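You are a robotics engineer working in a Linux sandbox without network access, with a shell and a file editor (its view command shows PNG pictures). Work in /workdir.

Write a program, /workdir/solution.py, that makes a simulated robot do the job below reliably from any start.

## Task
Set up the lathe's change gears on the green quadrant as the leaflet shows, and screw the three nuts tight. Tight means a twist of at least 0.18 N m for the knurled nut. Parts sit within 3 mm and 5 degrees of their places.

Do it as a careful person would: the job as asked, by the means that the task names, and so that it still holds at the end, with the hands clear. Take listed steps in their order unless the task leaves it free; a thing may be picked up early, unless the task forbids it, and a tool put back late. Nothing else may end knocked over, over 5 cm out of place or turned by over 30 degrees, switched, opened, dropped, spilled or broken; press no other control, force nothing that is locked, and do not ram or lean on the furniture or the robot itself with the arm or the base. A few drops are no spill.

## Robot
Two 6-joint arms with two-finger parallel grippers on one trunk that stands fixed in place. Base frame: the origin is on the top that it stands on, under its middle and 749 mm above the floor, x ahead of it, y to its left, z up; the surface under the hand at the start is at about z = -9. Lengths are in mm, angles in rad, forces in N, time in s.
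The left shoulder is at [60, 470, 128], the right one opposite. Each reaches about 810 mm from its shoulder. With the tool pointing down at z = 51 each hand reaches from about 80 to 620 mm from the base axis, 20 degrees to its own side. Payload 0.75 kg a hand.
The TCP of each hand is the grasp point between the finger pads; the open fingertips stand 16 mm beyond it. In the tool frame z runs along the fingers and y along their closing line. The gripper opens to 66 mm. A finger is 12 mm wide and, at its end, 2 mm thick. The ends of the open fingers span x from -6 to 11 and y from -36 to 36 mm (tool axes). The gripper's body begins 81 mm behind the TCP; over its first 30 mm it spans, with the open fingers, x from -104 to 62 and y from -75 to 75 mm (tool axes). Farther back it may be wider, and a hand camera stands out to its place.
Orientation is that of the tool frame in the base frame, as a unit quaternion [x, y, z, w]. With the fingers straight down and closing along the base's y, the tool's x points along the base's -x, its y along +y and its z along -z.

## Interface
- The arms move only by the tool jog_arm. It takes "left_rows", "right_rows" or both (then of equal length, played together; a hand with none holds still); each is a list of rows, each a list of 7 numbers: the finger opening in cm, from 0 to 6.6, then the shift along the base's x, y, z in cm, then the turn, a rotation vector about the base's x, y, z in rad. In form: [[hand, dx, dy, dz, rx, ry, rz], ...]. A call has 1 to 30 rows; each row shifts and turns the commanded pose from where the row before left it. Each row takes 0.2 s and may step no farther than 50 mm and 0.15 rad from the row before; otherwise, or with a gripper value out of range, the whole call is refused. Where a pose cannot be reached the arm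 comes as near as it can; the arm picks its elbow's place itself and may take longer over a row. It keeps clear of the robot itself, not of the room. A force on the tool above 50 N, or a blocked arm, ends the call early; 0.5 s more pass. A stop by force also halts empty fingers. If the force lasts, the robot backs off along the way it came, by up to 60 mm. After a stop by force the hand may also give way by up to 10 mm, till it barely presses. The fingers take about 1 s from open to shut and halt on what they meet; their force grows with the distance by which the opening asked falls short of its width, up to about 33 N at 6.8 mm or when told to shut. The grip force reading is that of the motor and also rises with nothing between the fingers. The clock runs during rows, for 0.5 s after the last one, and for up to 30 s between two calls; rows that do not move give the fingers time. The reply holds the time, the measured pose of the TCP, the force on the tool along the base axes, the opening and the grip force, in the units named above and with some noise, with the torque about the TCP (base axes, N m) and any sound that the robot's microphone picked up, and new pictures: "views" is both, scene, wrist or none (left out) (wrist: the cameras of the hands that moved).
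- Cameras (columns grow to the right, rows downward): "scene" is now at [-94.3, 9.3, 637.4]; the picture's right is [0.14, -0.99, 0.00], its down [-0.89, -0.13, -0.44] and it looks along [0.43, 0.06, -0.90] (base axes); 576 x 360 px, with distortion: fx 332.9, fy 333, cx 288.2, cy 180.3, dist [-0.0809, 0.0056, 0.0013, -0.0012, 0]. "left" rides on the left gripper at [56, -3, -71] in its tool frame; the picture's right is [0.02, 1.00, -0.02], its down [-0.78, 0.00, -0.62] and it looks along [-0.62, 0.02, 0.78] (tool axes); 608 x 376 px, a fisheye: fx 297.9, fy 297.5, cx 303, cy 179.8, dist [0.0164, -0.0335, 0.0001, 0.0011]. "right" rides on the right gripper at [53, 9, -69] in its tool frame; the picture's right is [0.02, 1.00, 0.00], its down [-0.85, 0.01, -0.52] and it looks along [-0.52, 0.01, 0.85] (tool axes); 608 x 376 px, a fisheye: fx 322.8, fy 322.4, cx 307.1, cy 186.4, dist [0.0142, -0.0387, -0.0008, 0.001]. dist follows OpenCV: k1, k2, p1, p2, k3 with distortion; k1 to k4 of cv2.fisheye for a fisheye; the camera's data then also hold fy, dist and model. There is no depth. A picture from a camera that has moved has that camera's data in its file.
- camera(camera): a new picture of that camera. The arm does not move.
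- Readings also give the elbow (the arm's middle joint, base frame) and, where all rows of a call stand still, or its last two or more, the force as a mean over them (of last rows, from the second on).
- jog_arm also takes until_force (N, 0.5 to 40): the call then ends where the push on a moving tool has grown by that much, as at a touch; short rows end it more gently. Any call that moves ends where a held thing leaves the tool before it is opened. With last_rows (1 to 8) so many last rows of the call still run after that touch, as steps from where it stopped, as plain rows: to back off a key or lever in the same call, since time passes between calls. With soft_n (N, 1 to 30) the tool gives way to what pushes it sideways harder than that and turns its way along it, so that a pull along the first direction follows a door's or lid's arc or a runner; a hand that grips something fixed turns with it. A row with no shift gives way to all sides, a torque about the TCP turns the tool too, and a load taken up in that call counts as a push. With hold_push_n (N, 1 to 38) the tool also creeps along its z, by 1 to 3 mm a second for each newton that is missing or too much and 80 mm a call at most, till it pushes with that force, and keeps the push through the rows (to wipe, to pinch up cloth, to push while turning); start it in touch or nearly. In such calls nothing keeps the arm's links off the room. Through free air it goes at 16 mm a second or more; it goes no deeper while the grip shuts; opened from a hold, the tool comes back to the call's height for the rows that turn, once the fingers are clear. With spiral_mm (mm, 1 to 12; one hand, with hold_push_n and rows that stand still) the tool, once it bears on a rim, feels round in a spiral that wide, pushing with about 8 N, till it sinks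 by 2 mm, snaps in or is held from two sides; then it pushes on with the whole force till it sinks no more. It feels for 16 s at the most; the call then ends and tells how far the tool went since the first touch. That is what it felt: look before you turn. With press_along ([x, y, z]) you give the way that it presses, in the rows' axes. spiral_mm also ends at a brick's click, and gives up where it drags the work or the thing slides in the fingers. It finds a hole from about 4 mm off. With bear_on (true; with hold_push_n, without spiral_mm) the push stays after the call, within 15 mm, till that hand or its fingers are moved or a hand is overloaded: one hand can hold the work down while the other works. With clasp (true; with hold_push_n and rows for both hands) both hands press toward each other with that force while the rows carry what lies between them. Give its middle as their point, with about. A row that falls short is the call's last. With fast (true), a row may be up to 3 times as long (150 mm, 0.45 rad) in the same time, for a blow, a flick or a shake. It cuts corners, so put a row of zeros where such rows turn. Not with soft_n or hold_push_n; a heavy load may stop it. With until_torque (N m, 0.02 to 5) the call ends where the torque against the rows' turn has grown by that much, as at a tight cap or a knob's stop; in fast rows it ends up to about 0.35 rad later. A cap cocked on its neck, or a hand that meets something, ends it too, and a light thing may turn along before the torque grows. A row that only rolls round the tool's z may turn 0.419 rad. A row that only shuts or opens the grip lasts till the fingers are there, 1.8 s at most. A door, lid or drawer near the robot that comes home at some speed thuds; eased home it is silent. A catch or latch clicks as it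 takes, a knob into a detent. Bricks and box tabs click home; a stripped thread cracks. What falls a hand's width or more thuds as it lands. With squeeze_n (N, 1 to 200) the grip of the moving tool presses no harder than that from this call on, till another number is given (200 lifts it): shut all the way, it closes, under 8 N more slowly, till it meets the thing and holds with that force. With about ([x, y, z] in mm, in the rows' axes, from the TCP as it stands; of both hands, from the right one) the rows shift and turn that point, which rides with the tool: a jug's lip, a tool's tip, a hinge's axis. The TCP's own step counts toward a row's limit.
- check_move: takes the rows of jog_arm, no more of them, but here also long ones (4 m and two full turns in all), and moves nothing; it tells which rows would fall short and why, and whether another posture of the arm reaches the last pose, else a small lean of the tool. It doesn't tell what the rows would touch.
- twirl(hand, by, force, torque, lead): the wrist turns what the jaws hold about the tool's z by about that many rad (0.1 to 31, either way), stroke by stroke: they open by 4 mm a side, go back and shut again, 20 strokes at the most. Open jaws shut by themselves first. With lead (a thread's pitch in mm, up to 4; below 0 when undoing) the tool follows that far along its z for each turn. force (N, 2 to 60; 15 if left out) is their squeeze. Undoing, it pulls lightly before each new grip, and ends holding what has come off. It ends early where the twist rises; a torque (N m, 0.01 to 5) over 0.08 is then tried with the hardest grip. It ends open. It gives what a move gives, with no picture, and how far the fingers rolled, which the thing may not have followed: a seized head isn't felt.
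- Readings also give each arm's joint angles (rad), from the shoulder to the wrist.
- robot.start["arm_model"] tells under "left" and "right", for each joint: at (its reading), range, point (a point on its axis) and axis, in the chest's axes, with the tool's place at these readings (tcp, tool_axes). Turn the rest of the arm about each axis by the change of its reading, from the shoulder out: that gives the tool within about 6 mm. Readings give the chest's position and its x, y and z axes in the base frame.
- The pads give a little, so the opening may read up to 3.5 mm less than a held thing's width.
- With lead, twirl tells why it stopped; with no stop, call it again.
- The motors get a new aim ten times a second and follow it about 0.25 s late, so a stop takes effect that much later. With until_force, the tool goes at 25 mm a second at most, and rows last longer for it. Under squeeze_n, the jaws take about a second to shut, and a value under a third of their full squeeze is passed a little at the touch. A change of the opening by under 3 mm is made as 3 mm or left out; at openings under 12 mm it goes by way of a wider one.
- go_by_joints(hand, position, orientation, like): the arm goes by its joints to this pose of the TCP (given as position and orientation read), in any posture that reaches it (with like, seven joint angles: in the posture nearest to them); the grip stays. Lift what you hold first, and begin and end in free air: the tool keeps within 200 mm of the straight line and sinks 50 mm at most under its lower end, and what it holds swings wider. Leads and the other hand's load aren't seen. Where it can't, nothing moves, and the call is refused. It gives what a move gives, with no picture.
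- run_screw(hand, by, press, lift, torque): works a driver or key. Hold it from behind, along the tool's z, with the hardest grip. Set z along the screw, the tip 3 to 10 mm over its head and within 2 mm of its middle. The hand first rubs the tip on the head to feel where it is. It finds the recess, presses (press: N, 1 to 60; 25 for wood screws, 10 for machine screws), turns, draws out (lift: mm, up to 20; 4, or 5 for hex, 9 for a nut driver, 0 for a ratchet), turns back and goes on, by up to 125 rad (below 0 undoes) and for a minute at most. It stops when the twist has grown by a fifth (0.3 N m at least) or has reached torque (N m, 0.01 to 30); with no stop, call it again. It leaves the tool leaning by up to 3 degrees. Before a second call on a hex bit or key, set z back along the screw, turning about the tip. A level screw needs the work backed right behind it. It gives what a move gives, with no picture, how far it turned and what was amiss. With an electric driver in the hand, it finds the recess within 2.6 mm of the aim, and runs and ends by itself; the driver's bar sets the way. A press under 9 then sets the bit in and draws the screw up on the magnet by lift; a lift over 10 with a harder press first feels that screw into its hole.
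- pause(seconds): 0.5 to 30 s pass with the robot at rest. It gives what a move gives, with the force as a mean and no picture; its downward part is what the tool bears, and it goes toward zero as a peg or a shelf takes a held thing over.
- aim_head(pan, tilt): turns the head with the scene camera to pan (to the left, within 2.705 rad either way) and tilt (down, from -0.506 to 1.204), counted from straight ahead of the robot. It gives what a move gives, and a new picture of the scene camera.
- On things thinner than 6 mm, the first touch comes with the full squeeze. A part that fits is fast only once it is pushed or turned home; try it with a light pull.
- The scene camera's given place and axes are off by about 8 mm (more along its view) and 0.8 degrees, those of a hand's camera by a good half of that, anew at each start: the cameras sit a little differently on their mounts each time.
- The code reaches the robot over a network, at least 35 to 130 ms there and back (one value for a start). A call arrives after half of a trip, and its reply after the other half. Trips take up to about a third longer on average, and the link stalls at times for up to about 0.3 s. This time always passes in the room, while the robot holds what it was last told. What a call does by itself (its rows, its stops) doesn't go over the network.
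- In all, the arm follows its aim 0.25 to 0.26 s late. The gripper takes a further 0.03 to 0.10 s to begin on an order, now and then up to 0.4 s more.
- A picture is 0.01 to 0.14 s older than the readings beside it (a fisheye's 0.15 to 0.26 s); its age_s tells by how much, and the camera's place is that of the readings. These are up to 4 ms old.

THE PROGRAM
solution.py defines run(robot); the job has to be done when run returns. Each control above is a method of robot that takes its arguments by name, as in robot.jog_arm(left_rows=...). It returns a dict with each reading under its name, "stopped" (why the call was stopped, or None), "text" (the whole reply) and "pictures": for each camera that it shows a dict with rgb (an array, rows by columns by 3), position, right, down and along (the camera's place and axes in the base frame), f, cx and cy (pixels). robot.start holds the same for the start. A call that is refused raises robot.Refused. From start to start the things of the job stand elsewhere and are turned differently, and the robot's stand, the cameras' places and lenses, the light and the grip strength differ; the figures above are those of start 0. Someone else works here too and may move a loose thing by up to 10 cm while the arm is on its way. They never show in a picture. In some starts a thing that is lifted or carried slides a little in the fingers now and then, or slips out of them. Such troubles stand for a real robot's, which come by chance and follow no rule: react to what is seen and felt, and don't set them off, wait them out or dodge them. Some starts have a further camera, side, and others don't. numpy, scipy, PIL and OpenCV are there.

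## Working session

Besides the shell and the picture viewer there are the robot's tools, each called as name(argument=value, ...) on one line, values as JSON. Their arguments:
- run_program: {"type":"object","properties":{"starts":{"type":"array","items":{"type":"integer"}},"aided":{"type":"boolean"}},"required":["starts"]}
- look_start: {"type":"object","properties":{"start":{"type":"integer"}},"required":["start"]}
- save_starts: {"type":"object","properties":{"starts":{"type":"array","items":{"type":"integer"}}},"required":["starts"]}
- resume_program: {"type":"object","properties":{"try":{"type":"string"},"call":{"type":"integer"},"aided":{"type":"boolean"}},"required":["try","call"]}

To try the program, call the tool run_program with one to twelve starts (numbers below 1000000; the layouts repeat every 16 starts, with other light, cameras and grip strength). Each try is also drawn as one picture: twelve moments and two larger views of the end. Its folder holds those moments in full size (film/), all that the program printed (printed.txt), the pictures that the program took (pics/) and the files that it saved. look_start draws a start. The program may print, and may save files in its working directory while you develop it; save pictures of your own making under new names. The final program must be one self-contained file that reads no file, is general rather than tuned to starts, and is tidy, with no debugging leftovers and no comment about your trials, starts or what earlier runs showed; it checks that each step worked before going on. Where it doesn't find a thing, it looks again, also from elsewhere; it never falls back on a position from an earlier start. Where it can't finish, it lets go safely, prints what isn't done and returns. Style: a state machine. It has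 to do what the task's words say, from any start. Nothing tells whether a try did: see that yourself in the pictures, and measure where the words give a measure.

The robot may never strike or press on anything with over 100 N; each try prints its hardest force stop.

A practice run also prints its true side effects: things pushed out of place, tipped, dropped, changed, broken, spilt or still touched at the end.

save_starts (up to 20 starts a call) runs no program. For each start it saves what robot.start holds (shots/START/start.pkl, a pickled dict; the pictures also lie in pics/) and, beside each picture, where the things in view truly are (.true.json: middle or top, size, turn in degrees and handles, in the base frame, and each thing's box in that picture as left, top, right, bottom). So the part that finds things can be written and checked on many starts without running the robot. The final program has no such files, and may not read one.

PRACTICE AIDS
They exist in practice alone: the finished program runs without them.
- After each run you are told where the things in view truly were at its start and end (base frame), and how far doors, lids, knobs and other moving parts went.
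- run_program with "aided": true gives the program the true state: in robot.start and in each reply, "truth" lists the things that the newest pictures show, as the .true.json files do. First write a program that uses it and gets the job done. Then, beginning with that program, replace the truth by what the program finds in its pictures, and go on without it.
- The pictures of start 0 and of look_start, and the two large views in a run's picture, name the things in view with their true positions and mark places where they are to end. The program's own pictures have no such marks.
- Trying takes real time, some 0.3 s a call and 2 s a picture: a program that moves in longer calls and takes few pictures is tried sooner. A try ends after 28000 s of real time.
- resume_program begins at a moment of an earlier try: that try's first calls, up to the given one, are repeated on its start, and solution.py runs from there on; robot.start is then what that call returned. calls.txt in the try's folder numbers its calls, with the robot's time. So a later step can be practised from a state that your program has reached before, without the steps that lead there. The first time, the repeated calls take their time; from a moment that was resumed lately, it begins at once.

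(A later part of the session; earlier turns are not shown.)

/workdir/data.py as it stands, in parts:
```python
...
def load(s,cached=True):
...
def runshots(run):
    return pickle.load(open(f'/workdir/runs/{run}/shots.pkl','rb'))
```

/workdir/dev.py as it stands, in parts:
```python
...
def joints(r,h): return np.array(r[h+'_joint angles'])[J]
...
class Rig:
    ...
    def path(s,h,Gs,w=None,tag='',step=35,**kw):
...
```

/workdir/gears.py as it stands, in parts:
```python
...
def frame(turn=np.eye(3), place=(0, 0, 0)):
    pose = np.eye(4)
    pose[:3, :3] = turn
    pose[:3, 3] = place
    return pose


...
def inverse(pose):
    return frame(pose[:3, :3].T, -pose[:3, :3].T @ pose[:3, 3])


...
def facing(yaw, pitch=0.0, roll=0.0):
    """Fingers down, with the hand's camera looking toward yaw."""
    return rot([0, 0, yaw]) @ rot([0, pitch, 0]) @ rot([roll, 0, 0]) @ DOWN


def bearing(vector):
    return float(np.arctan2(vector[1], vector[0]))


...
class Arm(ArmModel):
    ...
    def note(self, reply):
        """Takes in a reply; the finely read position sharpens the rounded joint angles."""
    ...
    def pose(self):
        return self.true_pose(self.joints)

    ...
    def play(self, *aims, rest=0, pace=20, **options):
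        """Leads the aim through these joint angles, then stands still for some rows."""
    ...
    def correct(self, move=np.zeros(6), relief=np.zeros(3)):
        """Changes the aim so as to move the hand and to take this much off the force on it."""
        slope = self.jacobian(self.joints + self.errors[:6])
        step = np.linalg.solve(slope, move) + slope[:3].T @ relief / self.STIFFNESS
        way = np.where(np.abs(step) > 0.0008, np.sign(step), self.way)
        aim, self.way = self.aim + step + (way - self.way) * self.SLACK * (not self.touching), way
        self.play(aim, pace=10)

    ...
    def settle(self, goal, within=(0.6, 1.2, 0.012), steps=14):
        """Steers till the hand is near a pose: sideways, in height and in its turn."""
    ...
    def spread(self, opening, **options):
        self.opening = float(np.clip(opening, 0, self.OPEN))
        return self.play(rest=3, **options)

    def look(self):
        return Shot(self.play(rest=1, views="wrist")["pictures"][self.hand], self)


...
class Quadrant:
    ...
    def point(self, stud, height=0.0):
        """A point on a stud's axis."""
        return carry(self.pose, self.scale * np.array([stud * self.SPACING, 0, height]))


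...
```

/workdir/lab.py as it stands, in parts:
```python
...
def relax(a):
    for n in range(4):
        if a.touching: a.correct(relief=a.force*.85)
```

```bash
cd /workdir && cat lab.py p_all.py probe_survey.py data.py sub.py; tail -5 runs/017_start0/calls.txt
```

```text
import sys,os; sys.path.insert(0,'/workdir')
from data import *
np.set_printoptions(precision=1,suppress=True,linewidth=200)
STEPS=[(BUSH,-1,0),(BUSH,0,0),(BUSH,1,0),(IRON,0,4),(STEEL,-1,4),(COLLAR,1,4),(BRASS,0,14),(FIBRE,1,14),(COLLAR,-1,14),(BAR,0,24),(NUT,-1,32),(NUT,0,32),(NUT,1,32)]
S6=np.array([1,1,1,1e3,1e3,1e3])
Arm.__getstate__=lambda a:{k:v for k,v in a.__dict__.items() if k not in('robot','reply')}
Shot.__getstate__=lambda a:{k:v for k,v in a.__dict__.items() if k not in('log','colours','fingers')}
class Lab:
    def __init__(L,robot,home=True):
        s=int(os.getcwd().split('start')[-1].split('_')[0]); D=pickle.load(open(f'/workdir/cal{s}.pkl','rb')); L.robot=robot
        L.arms=[Arm(robot,h) for h in('right','left')]; L.bench=D['bench']; v=L.v=D['quadrant']; q=L.q=Quadrant.__new__(Quadrant); q.pose,q.yaw,q.scale=flat_frame(*v[:4]),v[3],v[4]; L.k=q.scale
        L.H=L.bench+125; L.rec=[]; L.placed={}
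        for a in L.arms: a.errors=D[a.hand]; a.go(L.park(a)); a.anchor()
        L.truth=robot.aim_head(pan=0,tilt=1.15)['truth']
    def park(L,a): return frame(DOWN,[280,470*a.side,260])
    def keep(L,tag,sh,p): L.rec.append((tag,sh,Part(p.kind,p.scale,p.pose)))
    def save(L):
        pickle.dump(L.rec,open('shots.pkl','wb')); show([overlay(sh,p,200,1.6) for _,sh,p in L.rec],'o.png',8,.65,[r[0] for r in L.rec])
    def fetch(L,kind,stud,level,off=None,tip=None):
        q,k,H=L.q,L.k,L.H; X=q.point(stud,level)
        _,i,a=min([(max(a.stretch(t['centre']),a.stretch(X)),i,a) for i,t in enumerate(L.truth) if KINDS.get(t['name']) is kind for a in L.arms],key=lambda o:o[0]); t=L.truth.pop(i)
        for b in L.arms:
            if b is not a and abs(b.pose[1,3])<440: b.go(L.park(b))
        print('==',kind.name,stud,a.hand,'%.0f'%_)
        p=Part(kind,k,flat_frame(*t['centre'][:2],L.bench,np.radians(t['yaw']))); yaw=a.outward(p.place)
        if kind is BAR: yaw+=wrapped(p.yaw-yaw,np.pi)
        tip=tip or {BUSH:8,NUT:4}.get(kind,2); off=(0 if kind is NUT else 2) if off is None else off
        grasp=lambda:frame(facing(yaw),p.place+(tip+16)*UP+off*spokes(yaw))
        a.opening=min(66,kind.grip*k+22)
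        a.go(at_height(a.pose,max(H,a.pose[2,3])),at_height(grasp(),H),shifted(grasp(),45*UP)); sh=a.look()
        if p.locate(sh,16,np.arange(-.1,.11,.05) if kind is BAR else(0,))<.45:
            a.go(at_height(a.pose,H),L.park(a)); L.truth=[t for t in L.robot.aim_head(pan=0,tilt=1.15)['truth'] if t['centre'][2]<22]; return L.fetch(kind,stud,level,off,tip)
        if kind is BAR: yaw+=wrapped(p.yaw-yaw,np.pi)
        a.settle(shifted(grasp(),22*UP),(1.5,4,.02)); a.settle(grasp(),(.8,.8,.012))
        a.spread(0); sh=a.look(); P0=p.pose; f=p.locate(sh,3); L.keep('shut',sh,p)
        grip=inverse(a.pose)@p.pose; print('shut %.1f'%a.width,'%.2f'%f,'grip',grip[:3,3])
        y2=min([q.yaw+d for d in((0,np.pi) if kind is BAR else(0,np.pi))],key=lambda y:abs(wrapped(y-a.outward(X)))); py=p.yaw+y2-yaw
        if kind is BAR: py+=wrapped(q.yaw-py,np.pi)
        seat=flat_frame(*X,py); rise=(41.5-level)*k; G=shifted(seat@inverse(grip),(rise+7)*UP)
        a.go(at_height(a.pose,H),at_height(G,H)); a.settle(G,(1.5,2,.02)); sh=a.look()
        p.pose=a.pose@grip; f=p.fit(sh,(1.5,.5,.7,.01,.03,.03),a.pose); g2=inverse(a.pose)@p.pose; print('hover %.2f'%f,a.width,difference(g2,grip)*S6); L.keep('hover',sh,p)
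        pass
        if kind in(STEEL,FIBRE):
            m=L.placed[IRON if kind is STEEL else BRASS]; y0=m.yaw; m.find_teeth(sh); f=m.fit(sh); print('mate %.2f %.3f'%(f,m.yaw-y0))
            b=bearing(X-m.place); want=b+np.pi+(np.pi-m.kind.teeth*(m.yaw-b))/kind.teeth
            seat=flat_frame(*X,p.yaw+wrapped(want-p.yaw,2*np.pi/kind.teeth))
        return a,p,seat,grip,rise
    def leave(L,a,p,seat,rise):
        a.spread(a.width+12)
        a.go(shifted(a.pose,(rise+12)*UP),at_height(a.pose,L.H),pace=10); sh=a.look(); p.pose=seat; f=p.locate(sh,2); f=p.fit(sh,(.3,.3,3,.002,.002,.03)); print('after %.2f'%f,difference(p.pose,seat)[:3]); L.keep('after',sh,p); L.placed[p.kind]=p
def sink(a,G,limit,push=0,step=1.5):
    for n in range(60):
        h=a.pose[2,3]; a.steer(G,step); push=max(0,push+step-(h-a.pose[2,3]))
        if h-a.pose[2,3]>.8: push*=.5
        if push>limit: break
    return push
def wiggle(a,r,roll,turns=3):
    t=np.arange(1,8*turns+1); R=r*np.minimum(t/(8*turns-8),1)*(t<8*turns)
    a.play(*(a.aim+np.c_[0*t,0*t,0*t,R*np.cos(t*np.pi/4),R*np.sin(t*np.pi/4),roll*np.sin(t*np.pi/3)]),pace=45)
def st(a,G): return '%s %s'%(difference(G,a.pose)[:3],a.reply[a.hand+'_force'])
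def ease(a,push): a.play(a.aim+np.linalg.solve(a.jacobian(a.joints),[0,0,push,0,0,0]))

def press(a,G,F,stop=-99,say=True):
    still=0
    for n in range(80):
        h=a.pose[2,3]; a.steer(G,F); m=difference(G,a.pose)
        if say and a.touching and n%2: print('     ',n,np.round(m*S6,1),a.force,a.reply.get('heard',''))
        still=still+1 if a.force[2]>F-2.5 and h-a.pose[2,3]<.25 else 0 if h-a.pose[2,3]>.25 else still
        if still>=3 or -m[2]<stop: break
    print('   end',n,np.round(m*S6,1),a.force); return -m[2]
def relax(a):
    for n in range(4):
        if a.touching: a.correct(relief=a.force*.85)
import sys; sys.path.insert(0,'/workdir')
from lab import *
def run(robot):
    L=Lab(robot)
    try:
      for kind,stud,level in STEPS[:11]:
        a,p,seat,grip,rise=L.fetch(kind,stud,level); G=seat@inverse(grip); a.settle(shifted(G,(rise+4)*UP))
        tight=kind.bore>8
        h=press(a,G,15 if tight else 8,say=kind is not BUSH)
        for r,roll in((0,.15),(.012,.15),(.024,.15)):
            if h>(max(2,(24-level)*L.k-2.5) if tight else rise-3 if kind is not NUT else 99):
                wiggle(a,r,roll if kind is not BAR else .03,2); print('   wiggled',st(a,G)); h=press(a,G,15 if tight else 8,say=False)
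        if kind is NUT:
            relax(a); sh=a.look(); p.pose=a.pose@grip; L.keep('nut',sh,p); print(a.reply['clock']); return
        relax(a)
        if tight:
            a.spread(a.width+8); top=frame(G[:3,:3],seat[:3,3]+(p.height+16)*UP-2.5*G[:3,0])
            a.settle(shifted(top,(h+8)*UP),(1.5,2.5,.02)); a.spread((18.4 if kind is COLLAR else 21)*L.k); a.settle(shifted(top,(h+5)*UP),(.6,2,.012))
            h=press(a,top,38)
            if h>2.5: wiggle(a,0,.15,2); print('   wiggled',st(a,top)); h=press(a,top,38)
            sh=a.look(); p.pose=seat; L.keep('pressed',sh,p); relax(a); a.width-=12
        L.leave(a,p,seat,rise)
        if h>2.5: return
    finally: L.save()
import sys; sys.path.insert(0,'/workdir')
from dev import *
def facing(y,p=0,r=0): return Rz(y)@Ry(p)@Rx(r)@DOWN
def run(robot):
    g=Rig(robot); rs=np.random.RandomState(int(robot.start['left_position'][0]*10))
    for h in g.cmd: g.cmd[h]=T(DOWN,g.cmd[h][:3,3]+[0,0,3])
    def go(h,G,**kw):
        K=g.kin[h]; sh=K.pt[0]; sg=1 if h=='left' else -1
        def sol(G):
            az=np.arctan2(*(G[:2,3]-sh[:2])[::-1]); yaw=np.arctan2(-G[1,0],-G[0,0])
            return K.ik(G,[-sg*az,.2,1.4,0,1.3,sg*((yaw-az+np.pi)%(2*np.pi)-np.pi)])
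        q,ok=sol(G)
        if not ok or q[2]<.45: return None
        q0,_=sol(g.cmd[h]); n=int(max(np.abs(q-q0).max()/.09,np.linalg.norm(G[:3,3]-g.cmd[h][:3,3])/30))+2
        Gs=[K.fk(q0+(q-q0)*t) for t in np.linspace(0,1,n+1)[1:]]
        for A in Gs: A[2,3]=max(A[2,3],min(G[2,3],g.cmd[h][2,3]))
        S=Gs[::-3][::-1]; rows=[[6.6,*map(float,(b[:3,3]-a[:3,3])/10),*map(float,rv(b[:3,:3]@a[:3,:3].T))] for a,b in zip([g.cmd[h]]+S,S)]
        t=robot.check_move(**{h+'_rows':rows})['text']
        if 'would fall short' in t: notes.append(f'{h} {np.round(G[:3,3])} {t}'); return None
        return g.path(h,Gs+[G]*2,**kw)
    notes=[]
    park=lambda sg:T(DOWN,[280,470*sg,260])
    go('right',park(-1)); go('left',park(1))
    for pan,tilt in[(0,0.72),(0,1.15)]:
        r=robot.aim_head(pan=pan,tilt=tilt); g.log.append(dict(r,tag='head'))
    p=r['pictures']['scene']; truth=r['truth']
    gx,gy=np.meshgrid(np.arange(120,420,2.),np.arange(-300,300,2.)); X=np.dstack([gx,gy,gx*0+24])
    u=proj(p,ap(inv(cam(p)),X)).astype(np.float32); o=np.log(cv2.remap(p['rgb'],u,None,1)+10.)
    Q=X.reshape(-1,3)[cv2.GaussianBlur(o[...,0]-o[...,1],(0,0),20).argmin()]+[0,0,10]
    ray=np.array([-np.sin(.38),0,np.cos(.38)])
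    def look(h,X,da,d,pitch=0,roll=0,**kw):
        sh=g.kin[h].pt[0]; X=np.array(X,float); az=np.arctan2(X[1]-sh[1],X[0]-sh[0])
        R=facing(az+da,pitch,roll); P=X-R@(ray*d+[53,0,-70])+[0,0,6]
        for k in range(8):
            r=go(h,T(R,P-k*15*np.array([np.cos(az),np.sin(az),0])),**kw)
            if r: return r
    for h,sg in(('left',1),('right',-1)):
        for X,da,d,pi,ro in [((330,260*sg,0),-.5,260,.1,.2),((240,220*sg,0),1.1,250,.3,0),((140,200*sg,0),.1,240,-.15,-.25),((250,170*sg,0),-1.4,230,.3,0),(Q,-1.1,200,0,.25),(Q,-.4,175,0,0),(Q,0,220,-.3,0),(Q,.3,180,.15,-.3),(Q,1.1,185,0,0),((270,130*sg,0),2.2,230,.2,0)]:
            look(h,X,da*sg,d,pi,ro*sg,views='wrist',tag='cal')
        mine=[t for t in truth if t['size'][2]<28 and t['size'][1]<65 and 'carton' not in t['name'] and (t['centre'][1]+.1)*sg>0]
        mine.sort(key=lambda t:t['centre'][0])
        for t in mine:
            da=-sg*rs.uniform(.2,.9) if t['centre'][0]>330 else rs.uniform(-.3,.9)*sg
            look(h,t['centre'],da,225,views='wrist',tag='far '+t['name']) and g.log[-1].update(thing=t)
            if np.hypot(*(np.array(t['centre'])-Q)[:2]*[1,.7])>115 and t['centre'][0]<420:
                G=g.cmd[h].copy(); H=G.copy(); H[:3,3]=np.array(t['centre'])+G[:3,0]*12+[0,0,60]
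                if go(h,H,views='wrist',tag='near '+t['name']): g.log[-1].update(thing=t); go(h,G)
        if rs.rand()<.3:
            G=T(facing(-1.57*sg),[260,0,150]); go(h,G); K=g.kin[h]; q0=K.ik(G,joints(g.r,h))[0]
            A=np.array([12,25,25,25,12,12])*1e-3
            for k in [*range(0,10),*range(10,-10,-1),*range(-10,11)]:
                g.path(h,[K.fk(q0+A*k/10)],tag='sweep')
        go(h,park(sg))
    g.save(); open('notes.txt','w').write('\n'.join(notes))
from gears import *
import pickle,time,os
from mont import mont
np.set_printoptions(precision=2,suppress=True,linewidth=220)
STARTS=[0,2,4,5,6,7,8,10]
def load(s,cached=True):
    L=pickle.load(open(f'/workdir/runs/005_start{s}/log.pkl','rb'))
    arms={h:ArmModel(L[0],h) for h in('left','right')}; shots=[]
    c=f'/workdir/cal{s}.pkl'; cached=cached and os.path.exists(c)
    if cached:
        D=pickle.load(open(c,'rb'))
        for h in arms: arms[h].errors=D[h]
    for r in L:
        h=r.get('hand')
        if h and h in r['pictures']:
            a=arms[h]; a.joints=np.array(r[h+'_joint angles'])[a.MOVING]; a.width=r[h+'_gripper_width']
            sh=Shot(r['pictures'][h],a); sh.tag=r['tag']; sh.thing=r.get('thing'); sh.hand=h; shots.append(sh)
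    heads=[r for r in L if r.get('tag')=='head']; scene=Shot(heads[1]['pictures']['scene']); scene.truth=heads[1]['truth']; scene.far=Shot(heads[0]['pictures']['scene'])
    if cached:
        scene.pose=D['scene']; scene.bench=D['bench']
        if 'quadrant' in D:
            v=D['quadrant']; q=scene.quadrant=Quadrant.__new__(Quadrant); q.pose,q.yaw,q.scale=flat_frame(*v[:4]),v[3],v[4]
        for sh,P in zip([x for x in shots if x.tag=='cal'],D['poses']): sh.pose=P
    return arms,scene,shots
def show(ims,out='view/a.png',cols=2,scale=1.0,labels=None):
    mont([np.ascontiguousarray(np.clip(i,0,255).astype(np.uint8)[...,::-1]) if i.ndim==3 else np.dstack([np.clip(i,0,255).astype(np.uint8)]*3) for i in ims],out,cols,scale,False,labels)
KINDS={'gear bush':BUSH,'spacer collar':COLLAR,'knurled nut':NUT,'iron change gear':IRON,'steel change gear':STEEL,'brass change gear':BRASS,'fibre change gear':FIBRE,'tie bar':BAR}
def overlay(sh,part,size=160,k=2.5):
    u=sh.project(carry(part.pose,[0,0,part.height/2])); u=np.clip(u,0,[607,375]); im=cv2.resize(cv2.getRectSubPix(sh.rgb,(size,size),tuple(map(float,u))),None,fx=k,fy=k,interpolation=cv2.INTER_CUBIC)
    P=(sh.project(carry(part.pose,part.outline(sh.eye)[0].mean(1)))-u)*k+(size*k-1)/2
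    for p in P: cv2.circle(im,tuple(np.int32(p*16)),10,(0,255,0),-1,cv2.LINE_AA,4)
    return im
def runshots(run):
    return pickle.load(open(f'/workdir/runs/{run}/shots.pkl','rb'))
def sub(name,*pairs):
    import glob
    p,=glob.glob(f'/workdir/src/{name}*') or [f'/workdir/{name}']; t=open(p).read()
    for a,b in zip(pairs[::2],pairs[1::2]):
        if isinstance(a,tuple):
            i=t.index(a[0]); j=t.index(a[1],i) if a[1] else len(t); t=t[:i]+b+t[j:]
        else:
            assert t.count(a)==1,(t.count(a),a); t=t.replace(a,b)
    open(p,'w').write(t)
762 808.7 s jog_arm
763 809.5 s jog_arm
764 810.5 s jog_arm
765 811.5 s jog_arm
766 812.4 s jog_arm
```

```bash
cd /workdir && cat > solution.py <<'EOF'
import numpy as np
def run(robot):
    r=robot.start; print([k for k in r]); h='right'
    def say(r): print({k:v for k,v in r.items() if k not in('text','pictures','truth','arm_model') and not k.startswith(('left','chest','head')) and 'elbow' not in k})
    say(r)
    for n in range(8):
        r=robot.twirl(hand=h,by=6.28,force=15,lead=1.5,torque=0.25); say(r)
        if r['stopped']: break
    print(r['text'])
    robot.camera(camera=h)
EOF
```

```text
(no output)
```

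resume_program(try="017_start0", call=766, aided=true)

```text
start 0: the program ran to its end; ended at 874 s after 2 calls; force stops 0; side effects: the hand isn't clear of cg gear; picture: runs/018_start0/film.png
truly, at the start (base frame, mm): steel change gear middle [325.0, -265.0, -4.0], turned -83.0 degrees; iron change gear middle [143.0, 320.0, -4.0], turned -15.0 degrees; brass change gear middle [153.0, -89.0, -4.0], turned -74.0 degrees; fibre change gear middle [374.0, 235.0, -4.0], turned 95.0 degrees; gear bush middle [128.0, -15.0, 3.0], turned -51.0 degrees; gear bush middle [19.0, 196.0, 3.0], turned -174.0 degrees; gear bush middle [125.0, 98.0, 3.0], turned -96.0 degrees; spacer collar middle [409.0, 75.0, -4.0], turned -26.0 degrees; spacer collar middle [351.0, 17.0, -4.0], turned -72.0 degrees; tie bar middle [305.0, 134.0, -5.0], turned 94.0 degrees; knurled nut middle [358.0, -30.0, -2.0], turned 124.0 degrees; knurled nut middle [442.0, -158.0, -2.0], turned -57.0 degrees; knurled nut middle [308.0, -74.0, -2.0], turned 43.0 degrees; nylon change gear middle [229.0, 272.0, -4.0], turned -26.0 degrees; leaflet middle [580.0, 56.0, 131.0], turned -81.0 degrees
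truly, at the end (base frame, mm): steel change gear middle [221.0, 57.0, 29.0], turned -18.0 degrees; iron change gear middle [232.0, 17.0, 29.0], turned -32.0 degrees; brass change gear middle [232.0, 17.0, 39.0], turned -48.0 degrees; fibre change gear middle [243.0, -24.0, 39.0], turned 57.0 degrees; gear bush middle [243.0, -24.0, 33.0], turned -34.0 degrees; gear bush middle [232.0, 16.0, 33.0], turned -92.0 degrees; spacer collar middle [243.0, -23.0, 29.0], turned -67.0 degrees; spacer collar middle [222.0, 57.0, 39.0], turned -90.0 degrees; tie bar middle [232.0, 16.0, 49.0], turned 105.0 degrees; knurled nut middle [221.0, 57.0, 66.0], turned -36.0 degrees; knurled nut middle [442.0, -158.0, -2.0], turned -57.0 degrees; knurled nut middle [308.0, -74.0, -2.0], turned 43.0 degrees; nylon change gear middle [229.0, 272.0, -4.0], turned -26.0 degrees; leaflet middle [580.0, 56.0, 131.0], turned -81.0 degrees; tool box middle [444.0, 706.0, 17.0], turned -99.0 degrees
['stopped', 'text', 'clock', 'left_position', 'left_orientation', 'left_force', 'left_mean force', 'left_ft_torque', 'left_gripper_width', 'left_finger_force', 'left_joint angles', 'left_elbow', 'right_position', 'right_orientation', 'right_force', 'right_mean force', 'right_ft_torque', 'right_gripper_width', 'right_finger_force', 'right_joint angles', 'right_elbow', "right joints allow a turn about the tool's z of", 'chest position', 'chest axes', 'head pan, tilt', 'truth', 'pictures', 'arm_model']
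{'stopped': None, 'clock': 812.4, 'right_position': [220.3, 61.3, 78.7], 'right_orientation': [0.751, -0.661, 0.003, -0.009], 'right_force': [0.2, 5.4, 1.6], 'right_mean force': [-0.85, 2.44, -0.11], 'right_ft_torque': [-0.07, 0.09, -0.03], 'right_gripper_width': 23.0, 'right_finger_force': 33.5, 'right_joint angles': [1.283, 0.778, 0.0, 0.866, -0.014, 1.485, -0.415], "right joints allow a turn about the tool's z of": [3.491, -2.618]}
{'stopped': 'the twist at the wrist rose to the torque asked for', 'clock': 874.1, 'right_position': [226.1, 62.6, 54.8], 'right_orientation': [-0.423, 0.906, 0.005, 0.02], 'right_force': [-0.1, -3.0, -0.6], 'right_mean force': [-0.22, -1.08, -0.24], 'right_ft_torque': [0.04, 0.02, 0.02], 'right_gripper_width': 65.9, 'right_finger_force': 0.2, 'right_joint angles': [1.276, 0.787, 0.0, 0.929, -0.021, 1.393, 0.405], 'fingers rolled': 3.246, 'strokes': 4}
clock: 874.1
left_position: [267.4, 459.8, 254.1]
left_orientation: [-0.034, 0.998, -0.044, -0.025]
left_force: [-0.5, -0.7, -1.7]
left_mean force: [-0.73, -0.27, -1.53]
left_ft_torque: [-0.01, -0.05, 0.04]
left_gripper_width: 33.0
left_finger_force: 0.0
left_joint angles: [-0.035, -0.466, 0.0, 1.936, 0.089, 1.721, 0.044]
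left_elbow: [-21.0, 467.0, 422.8]
right_position: [226.1, 62.6, 54.8]
right_orientation: [-0.423, 0.906, 0.005, 0.02]
right_force: [-0.1, -3.0, -0.6]
right_mean force: [-0.22, -1.08, -0.24]
right_ft_torque: [0.04, 0.02, 0.02]
right_gripper_width: 65.9
right_finger_force: 0.2
right_joint angles: [1.276, 0.787, 0.0, 0.929, -0.021, 1.393, 0.405]
right_elbow: [134.0, -227.0, 297.9]
chest position: [-0.0, 0.2, 128.0]
chest axes: [[1.0, 0.0, 0.0], [0.0, 1.0, 0.0], [0.0, 0.0, 1.0]]
head pan, tilt: [0.002, 1.15]
fingers rolled: 3.246
strokes: 4
stopped: the twist at the wrist rose to the torque asked for
```

View /workdir/runs/018_start0/film.png

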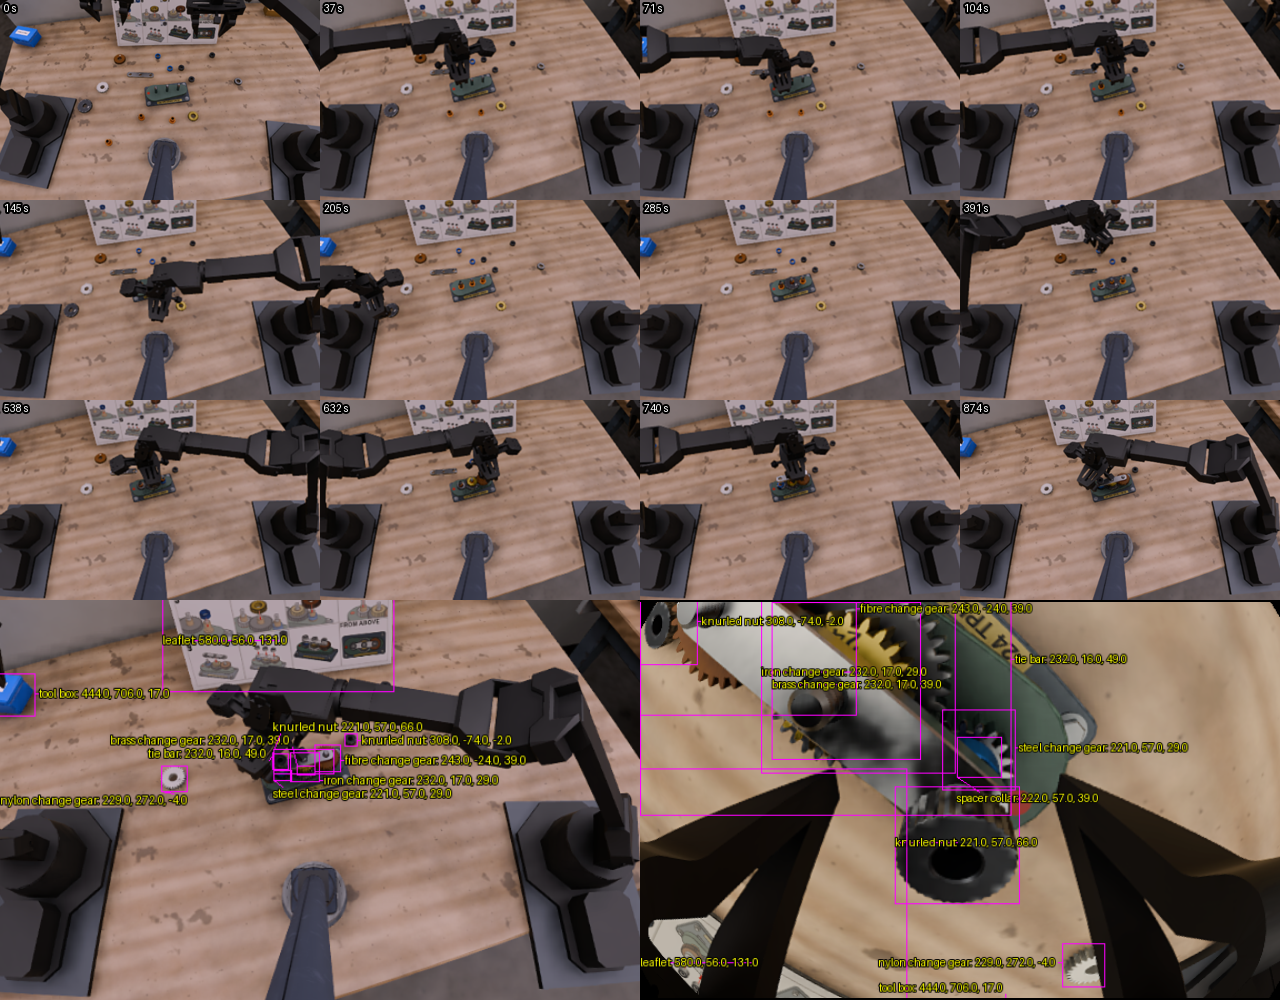

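```bash
cd /workdir && ls runs/018_start0 runs/018_start0/pics runs/018_start0/film; tail -4 runs/018_start0/calls.txt; tail -22 runs/017_start0/printed.txt
```

```text
runs/018_start0:
calls.txt
film
film.png
pics
printed.txt
solution.py

runs/018_start0/film:
00_0s.png
01_37s.png
02_71s.png
03_104s.png
04_145s.png
05_205s.png
06_285s.png
07_391s.png
08_538s.png
09_632s.png
10_740s.png
11_874s.png

runs/018_start0/pics:
822_right.json
822_right.png
825_right.json
825_right.png
765 811.5 s jog_arm
766 812.4 s jog_arm
767 874.1 s twirl
768 874.2 s camera
   end 22 [ 0.  -0.1 -0.5  3.7  1.4  4.4] [-0.4  0.5 16.7]
      7 [-0.3 -0.4 -0.6  1.3  0.7  0.9] [-0.2  0.8 11.8] 
      9 [-0.3 -0.4 -0.5  1.6  0.4  0.7] [-1.   3.1 19.6] 
      11 [-0.4 -0.2 -0.4  1.7  0.9  0.9] [-1.5  4.8 29.1] 
      13 [-0.5 -0.  -0.4  2.5  2.   1.6] [-2.7  4.8 34.6] 
      15 [-0.6 -0.  -0.3  2.4  2.1  1.5] [-0.4  3.5 42. ] 
   end 16 [-0.5 -0.  -0.3  2.3  2.  -0.4] [-2.   4.5 38.9]
after 0.66 [-0.1  1.2  1. ]
== tie bar 0 left 486
shut 21.1 0.59 grip [ 2.4  0.  17.6]
hover 0.66 21.1 [-0.  -0.1 -0.2  1.2 -3.3  2. ]
      15 [ 0.2 -0.4 -0.9 -3.5 -1.2 -0.4] [0.5 3.7 5.7] 
      17 [ 0.4 -0.6 -0.8 -4.3 -1.6 -0.2] [-2.1  6.4 11.2] 
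   end 17 [ 0.4 -0.6 -0.8 -4.3 -1.6 -0.2] [-2.1  6.4 11.2]
after 0.66 [ 0.3 -0.2 -0.2]
== nut -1 right 553
shut 23.4 0.54 grip [-0.2  0.4 17.3]
hover 0.35 23.4 [-0.4  0.3 -0.  -0.5 -8.1 -0.1]
      5 [ 1.2 -0.4 -8.  -1.8  0.8 -3.2] [-0.7  2.1  5.2] 
      9 [ 1.2 -0.3 -8.  -8.2 -1.2 -1.5] [-2.2 -2.5  6.9] 
   end 10 [ 1.2 -0.3 -8.  -5.8 -2.8 -1.1] [-3.1 -3.5  5.8]
812.4
```

```bash
cd /workdir && cat > solution.py <<'EOF'
import numpy as np
from scipy.spatial.transform import Rotation as R
def run(robot):
    r=robot.start; h='right'
    def say(r): print(r['right_position'],r['right_force'],r['right_ft_torque'],r['right_gripper_width'],r['right_joint angles'][-1],r['stopped'] or '',r.get('heard',''))
    say(r); z=R.from_quat(r['right_orientation']).as_matrix()[:,2]
    def roll(w,a,n,dz=0,rest=0): return robot.jog_arm(right_rows=[[w,0,0,dz/10/n,*map(float,z*a)]]*n+[[w,0,0,0,0,0,0]]*rest)
    for stroke in range(5):
        hard=0
        while r['right_joint angles'][-1]<2.3 and hard<3:
            r=roll(0,.14,4,float(np.clip(.2*(r['right_force'][2]-2),-.8,.3))); say(r); hard+=abs(r['right_ft_torque'][2])>.17
        if hard>=3: break
        r=roll(3.4,0,3); r=roll(3.4,-.35,14); r=roll(0,0,4); print('regrip'); say(r)
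    r=roll(0,0,1,0,3); say(r)
    r=roll(3.4,0,3); say(r)
    robot.camera(camera=h)
EOF
```

```text
(no output)
```

resume_program(try="017_start0", call=766, aided=true)

```text
start 0: the program ran to its end; ended at 911 s after 58 calls; force stops 0; side effects: the hand isn't clear of cg bar; picture: runs/019_start0/film.png
truly, at the start (base frame, mm): steel change gear middle [325.0, -265.0, -4.0], turned -83.0 degrees; iron change gear middle [143.0, 320.0, -4.0], turned -15.0 degrees; brass change gear middle [153.0, -89.0, -4.0], turned -74.0 degrees; fibre change gear middle [374.0, 235.0, -4.0], turned 95.0 degrees; gear bush middle [128.0, -15.0, 3.0], turned -51.0 degrees; gear bush middle [19.0, 196.0, 3.0], turned -174.0 degrees; gear bush middle [125.0, 98.0, 3.0], turned -96.0 degrees; spacer collar middle [409.0, 75.0, -4.0], turned -26.0 degrees; spacer collar middle [351.0, 17.0, -4.0], turned -72.0 degrees; tie bar middle [305.0, 134.0, -5.0], turned 94.0 degrees; knurled nut middle [358.0, -30.0, -2.0], turned 124.0 degrees; knurled nut middle [442.0, -158.0, -2.0], turned -57.0 degrees; knurled nut middle [308.0, -74.0, -2.0], turned 43.0 degrees; nylon change gear middle [229.0, 272.0, -4.0], turned -26.0 degrees; leaflet middle [580.0, 56.0, 131.0], turned -81.0 degrees
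truly, at the end (base frame, mm): steel change gear middle [221.0, 57.0, 29.0], turned -18.0 degrees; iron change gear middle [232.0, 17.0, 29.0], turned -32.0 degrees; brass change gear middle [232.0, 17.0, 39.0], turned -48.0 degrees; fibre change gear middle [243.0, -24.0, 39.0], turned 57.0 degrees; gear bush middle [221.0, 57.0, 33.0], turned -146.0 degrees; spacer collar middle [222.0, 57.0, 39.0], turned -90.0 degrees; tie bar middle [232.0, 17.0, 49.0], turned 105.0 degrees; knurled nut middle [345.0, 297.0, 3.0], turned -107.0 degrees; knurled nut middle [442.0, -158.0, -2.0], turned -57.0 degrees; knurled nut middle [308.0, -74.0, -2.0], turned 43.0 degrees; nylon change gear middle [229.0, 272.0, -4.0], turned -26.0 degrees; leaflet middle [580.0, 56.0, 131.0], turned -81.0 degrees; tool box middle [444.0, 706.0, 17.0], turned -99.0 degrees
.5] [0.01, 0.0, 0.03] 0.0 0.845  
[228.2, 59.4, 83.0] [-1.0, -6.5, -0.9] [0.07, -0.02, 0.03] 0.0 1.405  
[225.9, 60.6, 82.2] [-1.4, -2.8, -1.2] [-0.02, 0.03, 0.06] 0.0 1.96  
[223.9, 60.7, 82.3] [-2.2, -7.1, -1.2] [0.0, -0.04, 0.05] 0.0 2.513  
regrip
[223.9, 61.2, 82.4] [0.3, -2.4, -0.1] [-0.04, 0.05, 0.01] 0.0 -2.386  
[224.5, 62.4, 78.4] [1.2, 4.1, 1.8] [0.02, 0.0, 0.04] 0.0 -1.84  
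[225.5, 62.4, 78.5] [1.6, 5.3, 5.5] [-0.1, 0.08, 0.01] 0.0 -1.283  
[228.7, 60.3, 72.2] [2.7, 3.0, 0.0] [0.01, 0.01, 0.04] 0.0 -0.71  
[228.3, 59.2, 72.1] [0.8, 2.5, -0.7] [0.03, 0.04, 0.01] 0.0 -0.141  
[227.7, 58.0, 73.4] [-0.2, -1.9, -1.7] [0.01, 0.06, 0.02] 0.0 0.428  
[227.8, 59.3, 80.4] [-2.3, -6.7, -1.2] [0.01, 0.02, 0.04] 0.0 0.991  
[227.5, 58.6, 80.0] [-1.4, -6.9, -1.6] [0.03, 0.0, 0.07] 0.0 1.545  
[224.7, 59.9, 78.7] [-2.0, -5.1, -0.5] [0.02, -0.03, 0.03] 0.0 2.1  
[223.4, 61.1, 78.4] [-2.6, -6.5, -0.8] [0.02, -0.05, 0.07] 0.0 2.649  
regrip
[226.8, 60.4, 78.7] [-2.1, -4.1, 0.3] [0.04, 0.01, -0.07] 0.0 -2.251  
[228.8, 61.3, 71.6] [2.5, 6.0, 2.3] [-0.02, 0.03, 0.04] 0.0 -1.7  
[230.5, 60.3, 69.9] [2.6, 7.7, 1.2] [0.0, 0.04, 0.03] 0.0 -1.136  
[230.9, 60.8, 70.0] [1.9, 6.9, 2.3] [-0.01, 0.07, 0.08] 0.0 -0.569  
[227.5, 58.7, 72.8] [-1.1, -3.4, -0.7] [0.0, 0.02, 0.03] 0.0 -0.002  
[228.1, 59.7, 77.8] [-0.9, -4.1, 0.0] [-0.02, 0.08, 0.02] 0.0 0.571  
[228.7, 58.0, 78.9] [-1.0, -7.8, 2.8] [-0.06, 0.02, 0.09] 0.0 1.126  
[227.5, 59.9, 78.8] [-2.3, -6.6, 0.7] [-0.03, 0.01, 0.03] 0.0 1.684  
[224.9, 60.3, 78.7] [-2.2, -7.1, 0.5] [0.02, -0.06, 0.06] 0.0 2.238  
[224.1, 61.9, 78.4] [1.0, 1.0, 0.2] [-0.06, -0.05, 0.03] 0.0 2.791  
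regrip
[212.7, 63.6, 75.0] [-2.9, -3.3, 0.2] [-0.02, 0.12, -0.03] 0.0 -2.112  
[218.7, 66.7, 73.6] [0.3, 7.5, 2.2] [0.07, 0.07, 0.05] 0.0 -1.569  
[222.2, 67.1, 73.6] [2.3, 11.9, 2.4] [0.08, 0.08, 0.04] 0.0 -0.993  
[226.9, 62.7, 72.8] [1.0, 3.5, 0.0] [0.05, 0.0, 0.05] 0.0 -0.428  
[227.7, 59.6, 72.3] [0.5, -0.8, -0.6] [-0.03, 0.0, 0.05] 0.0 0.141  
[228.6, 59.0, 75.5] [-2.2, -6.1, -0.1] [0.06, 0.01, 0.03] 0.0 0.707  
[229.3, 55.8, 75.7] [-1.3, -11.7, 1.9] [0.0, 0.04, 0.14] 0.0 1.262  
[228.4, 51.5, 75.7] [-3.7, -19.9, 3.7] [-0.16, -0.04, 0.26] 0.0 1.817  
[224.9, 48.2, 75.8] [-7.5, -27.3, 7.8] [-0.32, 0.01, 0.17] 0.0 2.374  
regrip
[224.2, 63.6, 75.8] [-0.2, -1.8, 0.0] [0.17, -0.08, 0.05] 8.0 -2.529  
[224.2, 63.6, 75.8] [-1.1, -1.2, -0.9] [0.15, -0.05, 0.03] 8.0 -2.529  
[224.4, 61.4, 75.2] [-1.4, -1.6, -0.4] [-0.02, 0.02, -0.03] 34.2 -2.529
```

```bash
cd /workdir && head -18 runs/019_start0/printed.txt
```

```text
[220.3, 61.3, 78.7] [0.2, 5.4, 1.6] [-0.07, 0.09, -0.03] 23.0 -0.415  
[224.6, 60.3, 85.1] [-2.2, -5.4, -2.4] [0.04, 0.03, 0.06] 23.0 0.138  
[227.5, 59.3, 87.0] [-1.5, -6.0, -2.0] [0.03, 0.01, 0.01] 23.0 0.705  
[227.7, 60.4, 86.8] [-1.6, -4.2, -0.8] [-0.05, 0.01, 0.05] 23.0 1.264  
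[225.7, 61.0, 85.2] [-2.3, -6.4, -1.7] [-0.02, -0.02, 0.05] 23.0 1.817  
[223.1, 61.3, 84.7] [-3.0, -7.0, -0.7] [0.05, -0.01, 0.06] 23.0 2.377  
regrip
[226.2, 62.4, 85.2] [0.4, 1.7, 1.4] [-0.03, 0.06, 0.01] 0.0 -2.527  
[226.1, 62.0, 78.3] [2.6, 6.6, 2.4] [-0.04, 0.01, 0.02] 0.0 -1.984  
[226.5, 62.5, 78.3] [1.7, 4.2, -0.2] [-0.06, 0.04, 0.04] 0.0 -1.422  
[228.5, 61.0, 73.5] [2.6, 7.1, -0.4] [-0.03, 0.01, 0.06] 0.0 -0.85  
[228.4, 60.4, 73.3] [2.8, 7.5, 0.1] [-0.03, 0.02, -0.01] 0.0 -0.283  
[228.2, 58.2, 74.8] [0.6, -0.9, -0.7] [0.03, 0.02, 0.03] 0.0 0.283  
[227.8, 59.3, 83.6] [-1.5, -5.1, 0.5] [0.01, 0.0, 0.03] 0.0 0.845  
[228.2, 59.4, 83.0] [-1.0, -6.5, -0.9] [0.07, -0.02, 0.03] 0.0 1.405  
[225.9, 60.6, 82.2] [-1.4, -2.8, -1.2] [-0.02, 0.03, 0.06] 0.0 1.96  
[223.9, 60.7, 82.3] [-2.2, -7.1, -1.2] [0.0, -0.04, 0.05] 0.0 2.513  
regrip
```

View /workdir/runs/019_start0/film.png

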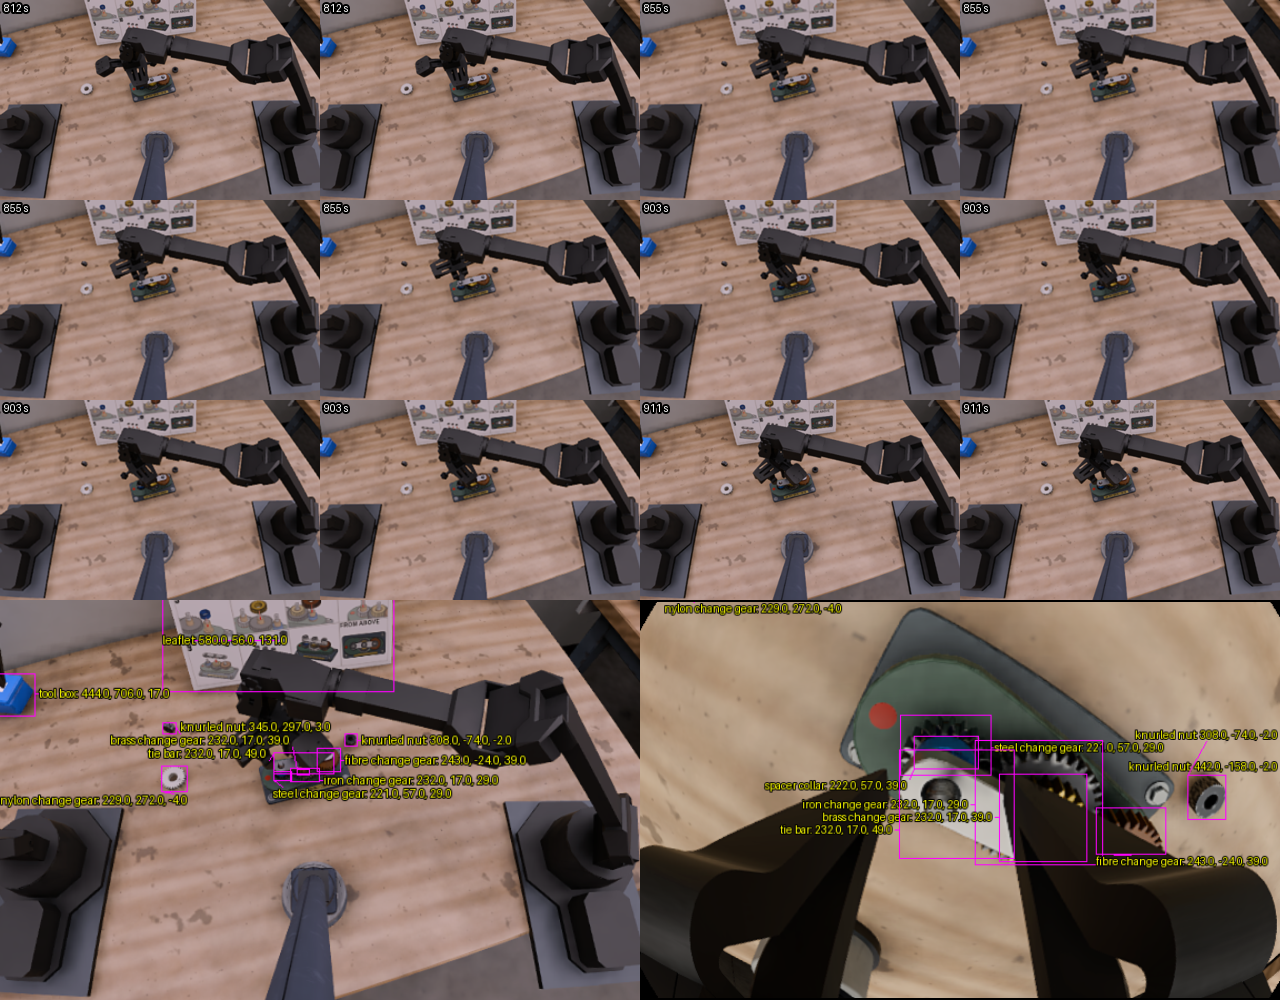

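```bash
cd /workdir && cat > solution.py <<'EOF'
import sys; sys.path.insert(0,'/workdir')
from lab import *
def run(robot):
    rec=runshots('017_start0'); _,sh,p=rec[-1]; a=sh.arm; a.robot=robot; a.note(robot.start)
    q=load(0)[1].quadrant; X=q.point(-1,32); grip=inverse(a.pose)@p.pose
    def say(t=''):
        r=a.reply; print(t,(a.pose@grip)[:3,3]-X,a.pose[:2,2]*1e3,a.force,r['right_ft_torque'],a.width,'%.2f %.0f'%(a.joints[5],1e3*(a.aim[5]-a.joints[5])),r.get('heard',''))
    say(); e=np.eye(6)[5]
    for stroke in range(4):
        hard=0
        while a.joints[5]<2.3 and hard<3:
            a.play(a.aim+.5*e,pace=45); say(); hard+=abs(a.reply['right_ft_torque'][2])>.17
            if a.force[2]<4: a.correct(np.r_[0,0,-.3,0,0,0],np.array([0,0,-2.]))
        if hard>=3: break
        relax(a); P=a.pose; a.spread(33); say('open'); a.play(a.aim-(a.aim[5]+2.6)*e,pace=60); say('back')
        a.settle(frame(facing(bearing(a.pose[:3,1])-np.pi/2),np.r_[X[:2],P[2,3]])); a.spread(0); say('regrip')
        if a.width<15: break
    a.play(rest=3); say(); relax(a); a.spread(33); say(); a.look()
EOF
```

```text
(no output)
```

resume_program(try="017_start0", call=766, aided=true)

```text
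start 0: the program ran to its end; ended at 929 s after 94 calls; force stops 0; side effects: the hand isn't clear of cg bar; picture: runs/020_start0/film.png
truly, at the start (base frame, mm): steel change gear middle [325.0, -265.0, -4.0], turned -83.0 degrees; iron change gear middle [143.0, 320.0, -4.0], turned -15.0 degrees; brass change gear middle [153.0, -89.0, -4.0], turned -74.0 degrees; fibre change gear middle [374.0, 235.0, -4.0], turned 95.0 degrees; gear bush middle [128.0, -15.0, 3.0], turned -51.0 degrees; gear bush middle [19.0, 196.0, 3.0], turned -174.0 degrees; gear bush middle [125.0, 98.0, 3.0], turned -96.0 degrees; spacer collar middle [409.0, 75.0, -4.0], turned -26.0 degrees; spacer collar middle [351.0, 17.0, -4.0], turned -72.0 degrees; tie bar middle [305.0, 134.0, -5.0], turned 94.0 degrees; knurled nut middle [358.0, -30.0, -2.0], turned 124.0 degrees; knurled nut middle [442.0, -158.0, -2.0], turned -57.0 degrees; knurled nut middle [308.0, -74.0, -2.0], turned 43.0 degrees; nylon change gear middle [229.0, 272.0, -4.0], turned -26.0 degrees; leaflet middle [580.0, 56.0, 131.0], turned -81.0 degrees
truly, at the end (base frame, mm): steel change gear middle [221.0, 57.0, 29.0], turned -18.0 degrees; iron change gear middle [232.0, 17.0, 29.0], turned -32.0 degrees; brass change gear middle [232.0, 17.0, 39.0], turned -48.0 degrees; fibre change gear middle [243.0, -24.0, 39.0], turned 57.0 degrees; gear bush middle [221.0, 57.0, 33.0], turned -146.0 degrees; spacer collar middle [221.0, 57.0, 39.0], turned -90.0 degrees; tie bar middle [232.0, 16.0, 49.0], turned 105.0 degrees; knurled nut middle [221.0, 57.0, 63.0], turned -135.0 degrees; knurled nut middle [442.0, -158.0, -2.0], turned -57.0 degrees; knurled nut middle [308.0,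 -74.0, -2.0], turned 43.0 degrees; nylon change gear middle [229.0, 272.0, -4.0], turned -26.0 degrees; leaflet middle [580.0, 56.0, 131.0], turned -81.0 degrees; tool box middle [444.0, 706.0, 17.0], turned -99.0 degrees
1.3 12.1] [1.6 5.2 0.1] [0.0, 0.03, 0.01] 33.0 2.41 -5 
back [0.3 0.8 7.7] [-1.8  7. ] [ 0.5  0.6 -1.6] [0.04, 0.01, -0.08] 33.0 -2.59 -13 
regrip [ 0.2 -0.8  5.6] [-2.1 -0.8] [-1.9 -5.3 -0.2] [0.14, -0.01, -0.05] 23.4 -2.59 -10 
 [ 0.3 -1.2  5.2] [-5.3 -3. ] [-0.7 -5.2  0. ] [0.09, -0.11, 0.06] 23.4 -2.11 7 
 [ 0.  -1.4  5. ] [-7.3 -3. ] [-0.9 -5.1  3.9] [0.25, 0.01, 0.05] 23.4 -1.60 4 
 [-0.3 -1.4  4.9] [-6.6 -0.8] [-1.4 -4.8  6.2] [0.16, -0.07, 0.05] 23.4 -1.11 7 
 [-0.9 -1.6  4.9] [-7.7 -4.4] [-2.3 -7.2  6.7] [0.13, -0.17, 0.03] 23.4 -0.60 0 
 [-1.2 -1.4  4.8] [-7.7 -4.8] [-1.5 -2.4  6.9] [0.01, 0.08, 0.06] 23.4 -0.10 1 
 [-1.3 -1.1  4.7] [-9.  -3.7] [-0.4 -2.5  6.8] [0.02, 0.07, 0.06] 23.4 0.40 2 
 [-1.3 -0.7  4.5] [-7.9 -2.8] [ 1.2  0.3 10.4] [-0.06, 0.07, 0.04] 23.4 0.89 6 
 [-1.  -0.5  4.4] [-6.6 -5.3] [ 0.8 -2.4  6.3] [0.08, 0.05, 0.03] 23.4 1.40 2 
 [-0.7 -0.4  4.3] [-5. -6.] [-1.4 -5.   5.5] [0.22, -0.02, 0.03] 23.4 1.90 3 
 [-0.4 -0.3  4.1] [-5.1 -6.1] [-0.2 -5.1  4.9] [0.1, 0.04, 0.05] 23.4 2.40 2 
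open [ 2.8 -2.9  3.8] [ -4.2 -13.7] [0.  1.2 1.1] [0.03, -0.01, 0.0] 33.3 2.41 -5 
back [ 2.6 -4.9  2. ] [ -5.  -19.8] [-0.6 -0.3  0.8] [0.03, 0.03, -0.03] 33.3 -2.59 -15 
regrip [ 0.8 -0.5  3.3] [-2.  -1.3] [1.9 6.9 0.1] [-0.11, -0.07, 0.02] 23.0 -2.58 -4 
 [ 1.  -1.2  3.2] [-2.5 -0.9] [ 1.3  4.9 -0.5] [-0.04, -0.02, 0.04] 23.0 -2.09 2 
 [ 0.7 -1.6  3.2] [-3.5 -3.7] [-1.5 -2.9  0.6] [0.26, -0.04, 0.07] 23.0 -1.59 6 
 [ 0.  -2.1  3. ] [-3.6 -3.8] [ 1.4  0.5 10.2] [-0.12, 0.11, 0.07] 23.0 -1.09 7 
 [-0.6 -2.3  2.9] [-5.8 -5.1] [-1.9 -3.8  3.9] [0.09, 0.01, 0.03] 23.0 -0.59 4 
 [-1.2 -2.2  2.9] [-7.9 -6. ] [-0.3 -1.  11.9] [0.05, 0.26, 0.07] 23.0 -0.09 2 
 [-1.4 -1.9  2.5] [-5.6 -7. ] [-1.3 -2.6  6.5] [0.1, 0.18, 0.06] 23.0 0.41 2 
 [-1.6 -1.2  2.3] [-4.1 -4.3] [-0.5  0.2 12.6] [-0.1, 0.18, 0.06] 23.0 0.92 -0 
 [-1.6 -0.5  2.5] [-4.1 -4. ] [-1.8 -3.1  7.5] [0.03, 0.14, 0.0] 23.0 1.42 1 
 [-1.4  0.   2.2] [-5.1 -6.9] [-0.5 -0.4  7.5] [0.13, -0.03, 0.07] 23.0 1.91 3 
 [-0.7  0.3  2. ] [-2.5 -4.6] [-0.8 -0.2  6.5] [-0.04, 0.13, 0.02] 23.0 2.42 -0 
open [-0.4  1.   1.5] [-1.5 -1.7] [0.8 2.  0.7] [-0.05, 0.04, 0.0] 33.0 2.42 -5 
back [-3.3 -1.8  0.8] [-9.3 -9.5] [-1.2 -2.   0.8] [-0.02, 0.01, -0.02] 33.0 -2.58 -15 
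regrip [ 0.2 -0.9  1.7] [-2.1 -3.7] [ 2.3  6.3 -0. ] [-0.01, 0.03, 0.04] 23.0 -2.59 -2 
 [ 0.2 -0.9  1.7] [-2.1 -3.7] [2.8 6.3 0.1] [0.02, 0.06, 0.03] 23.0 -2.59 -2 
 [ 0.2 -0.5  2.6] [-1.5 -1.5] [2.3 6.7 0. ] [-0.05, 0.01, 0.04] 33.0 -2.59 -2
```

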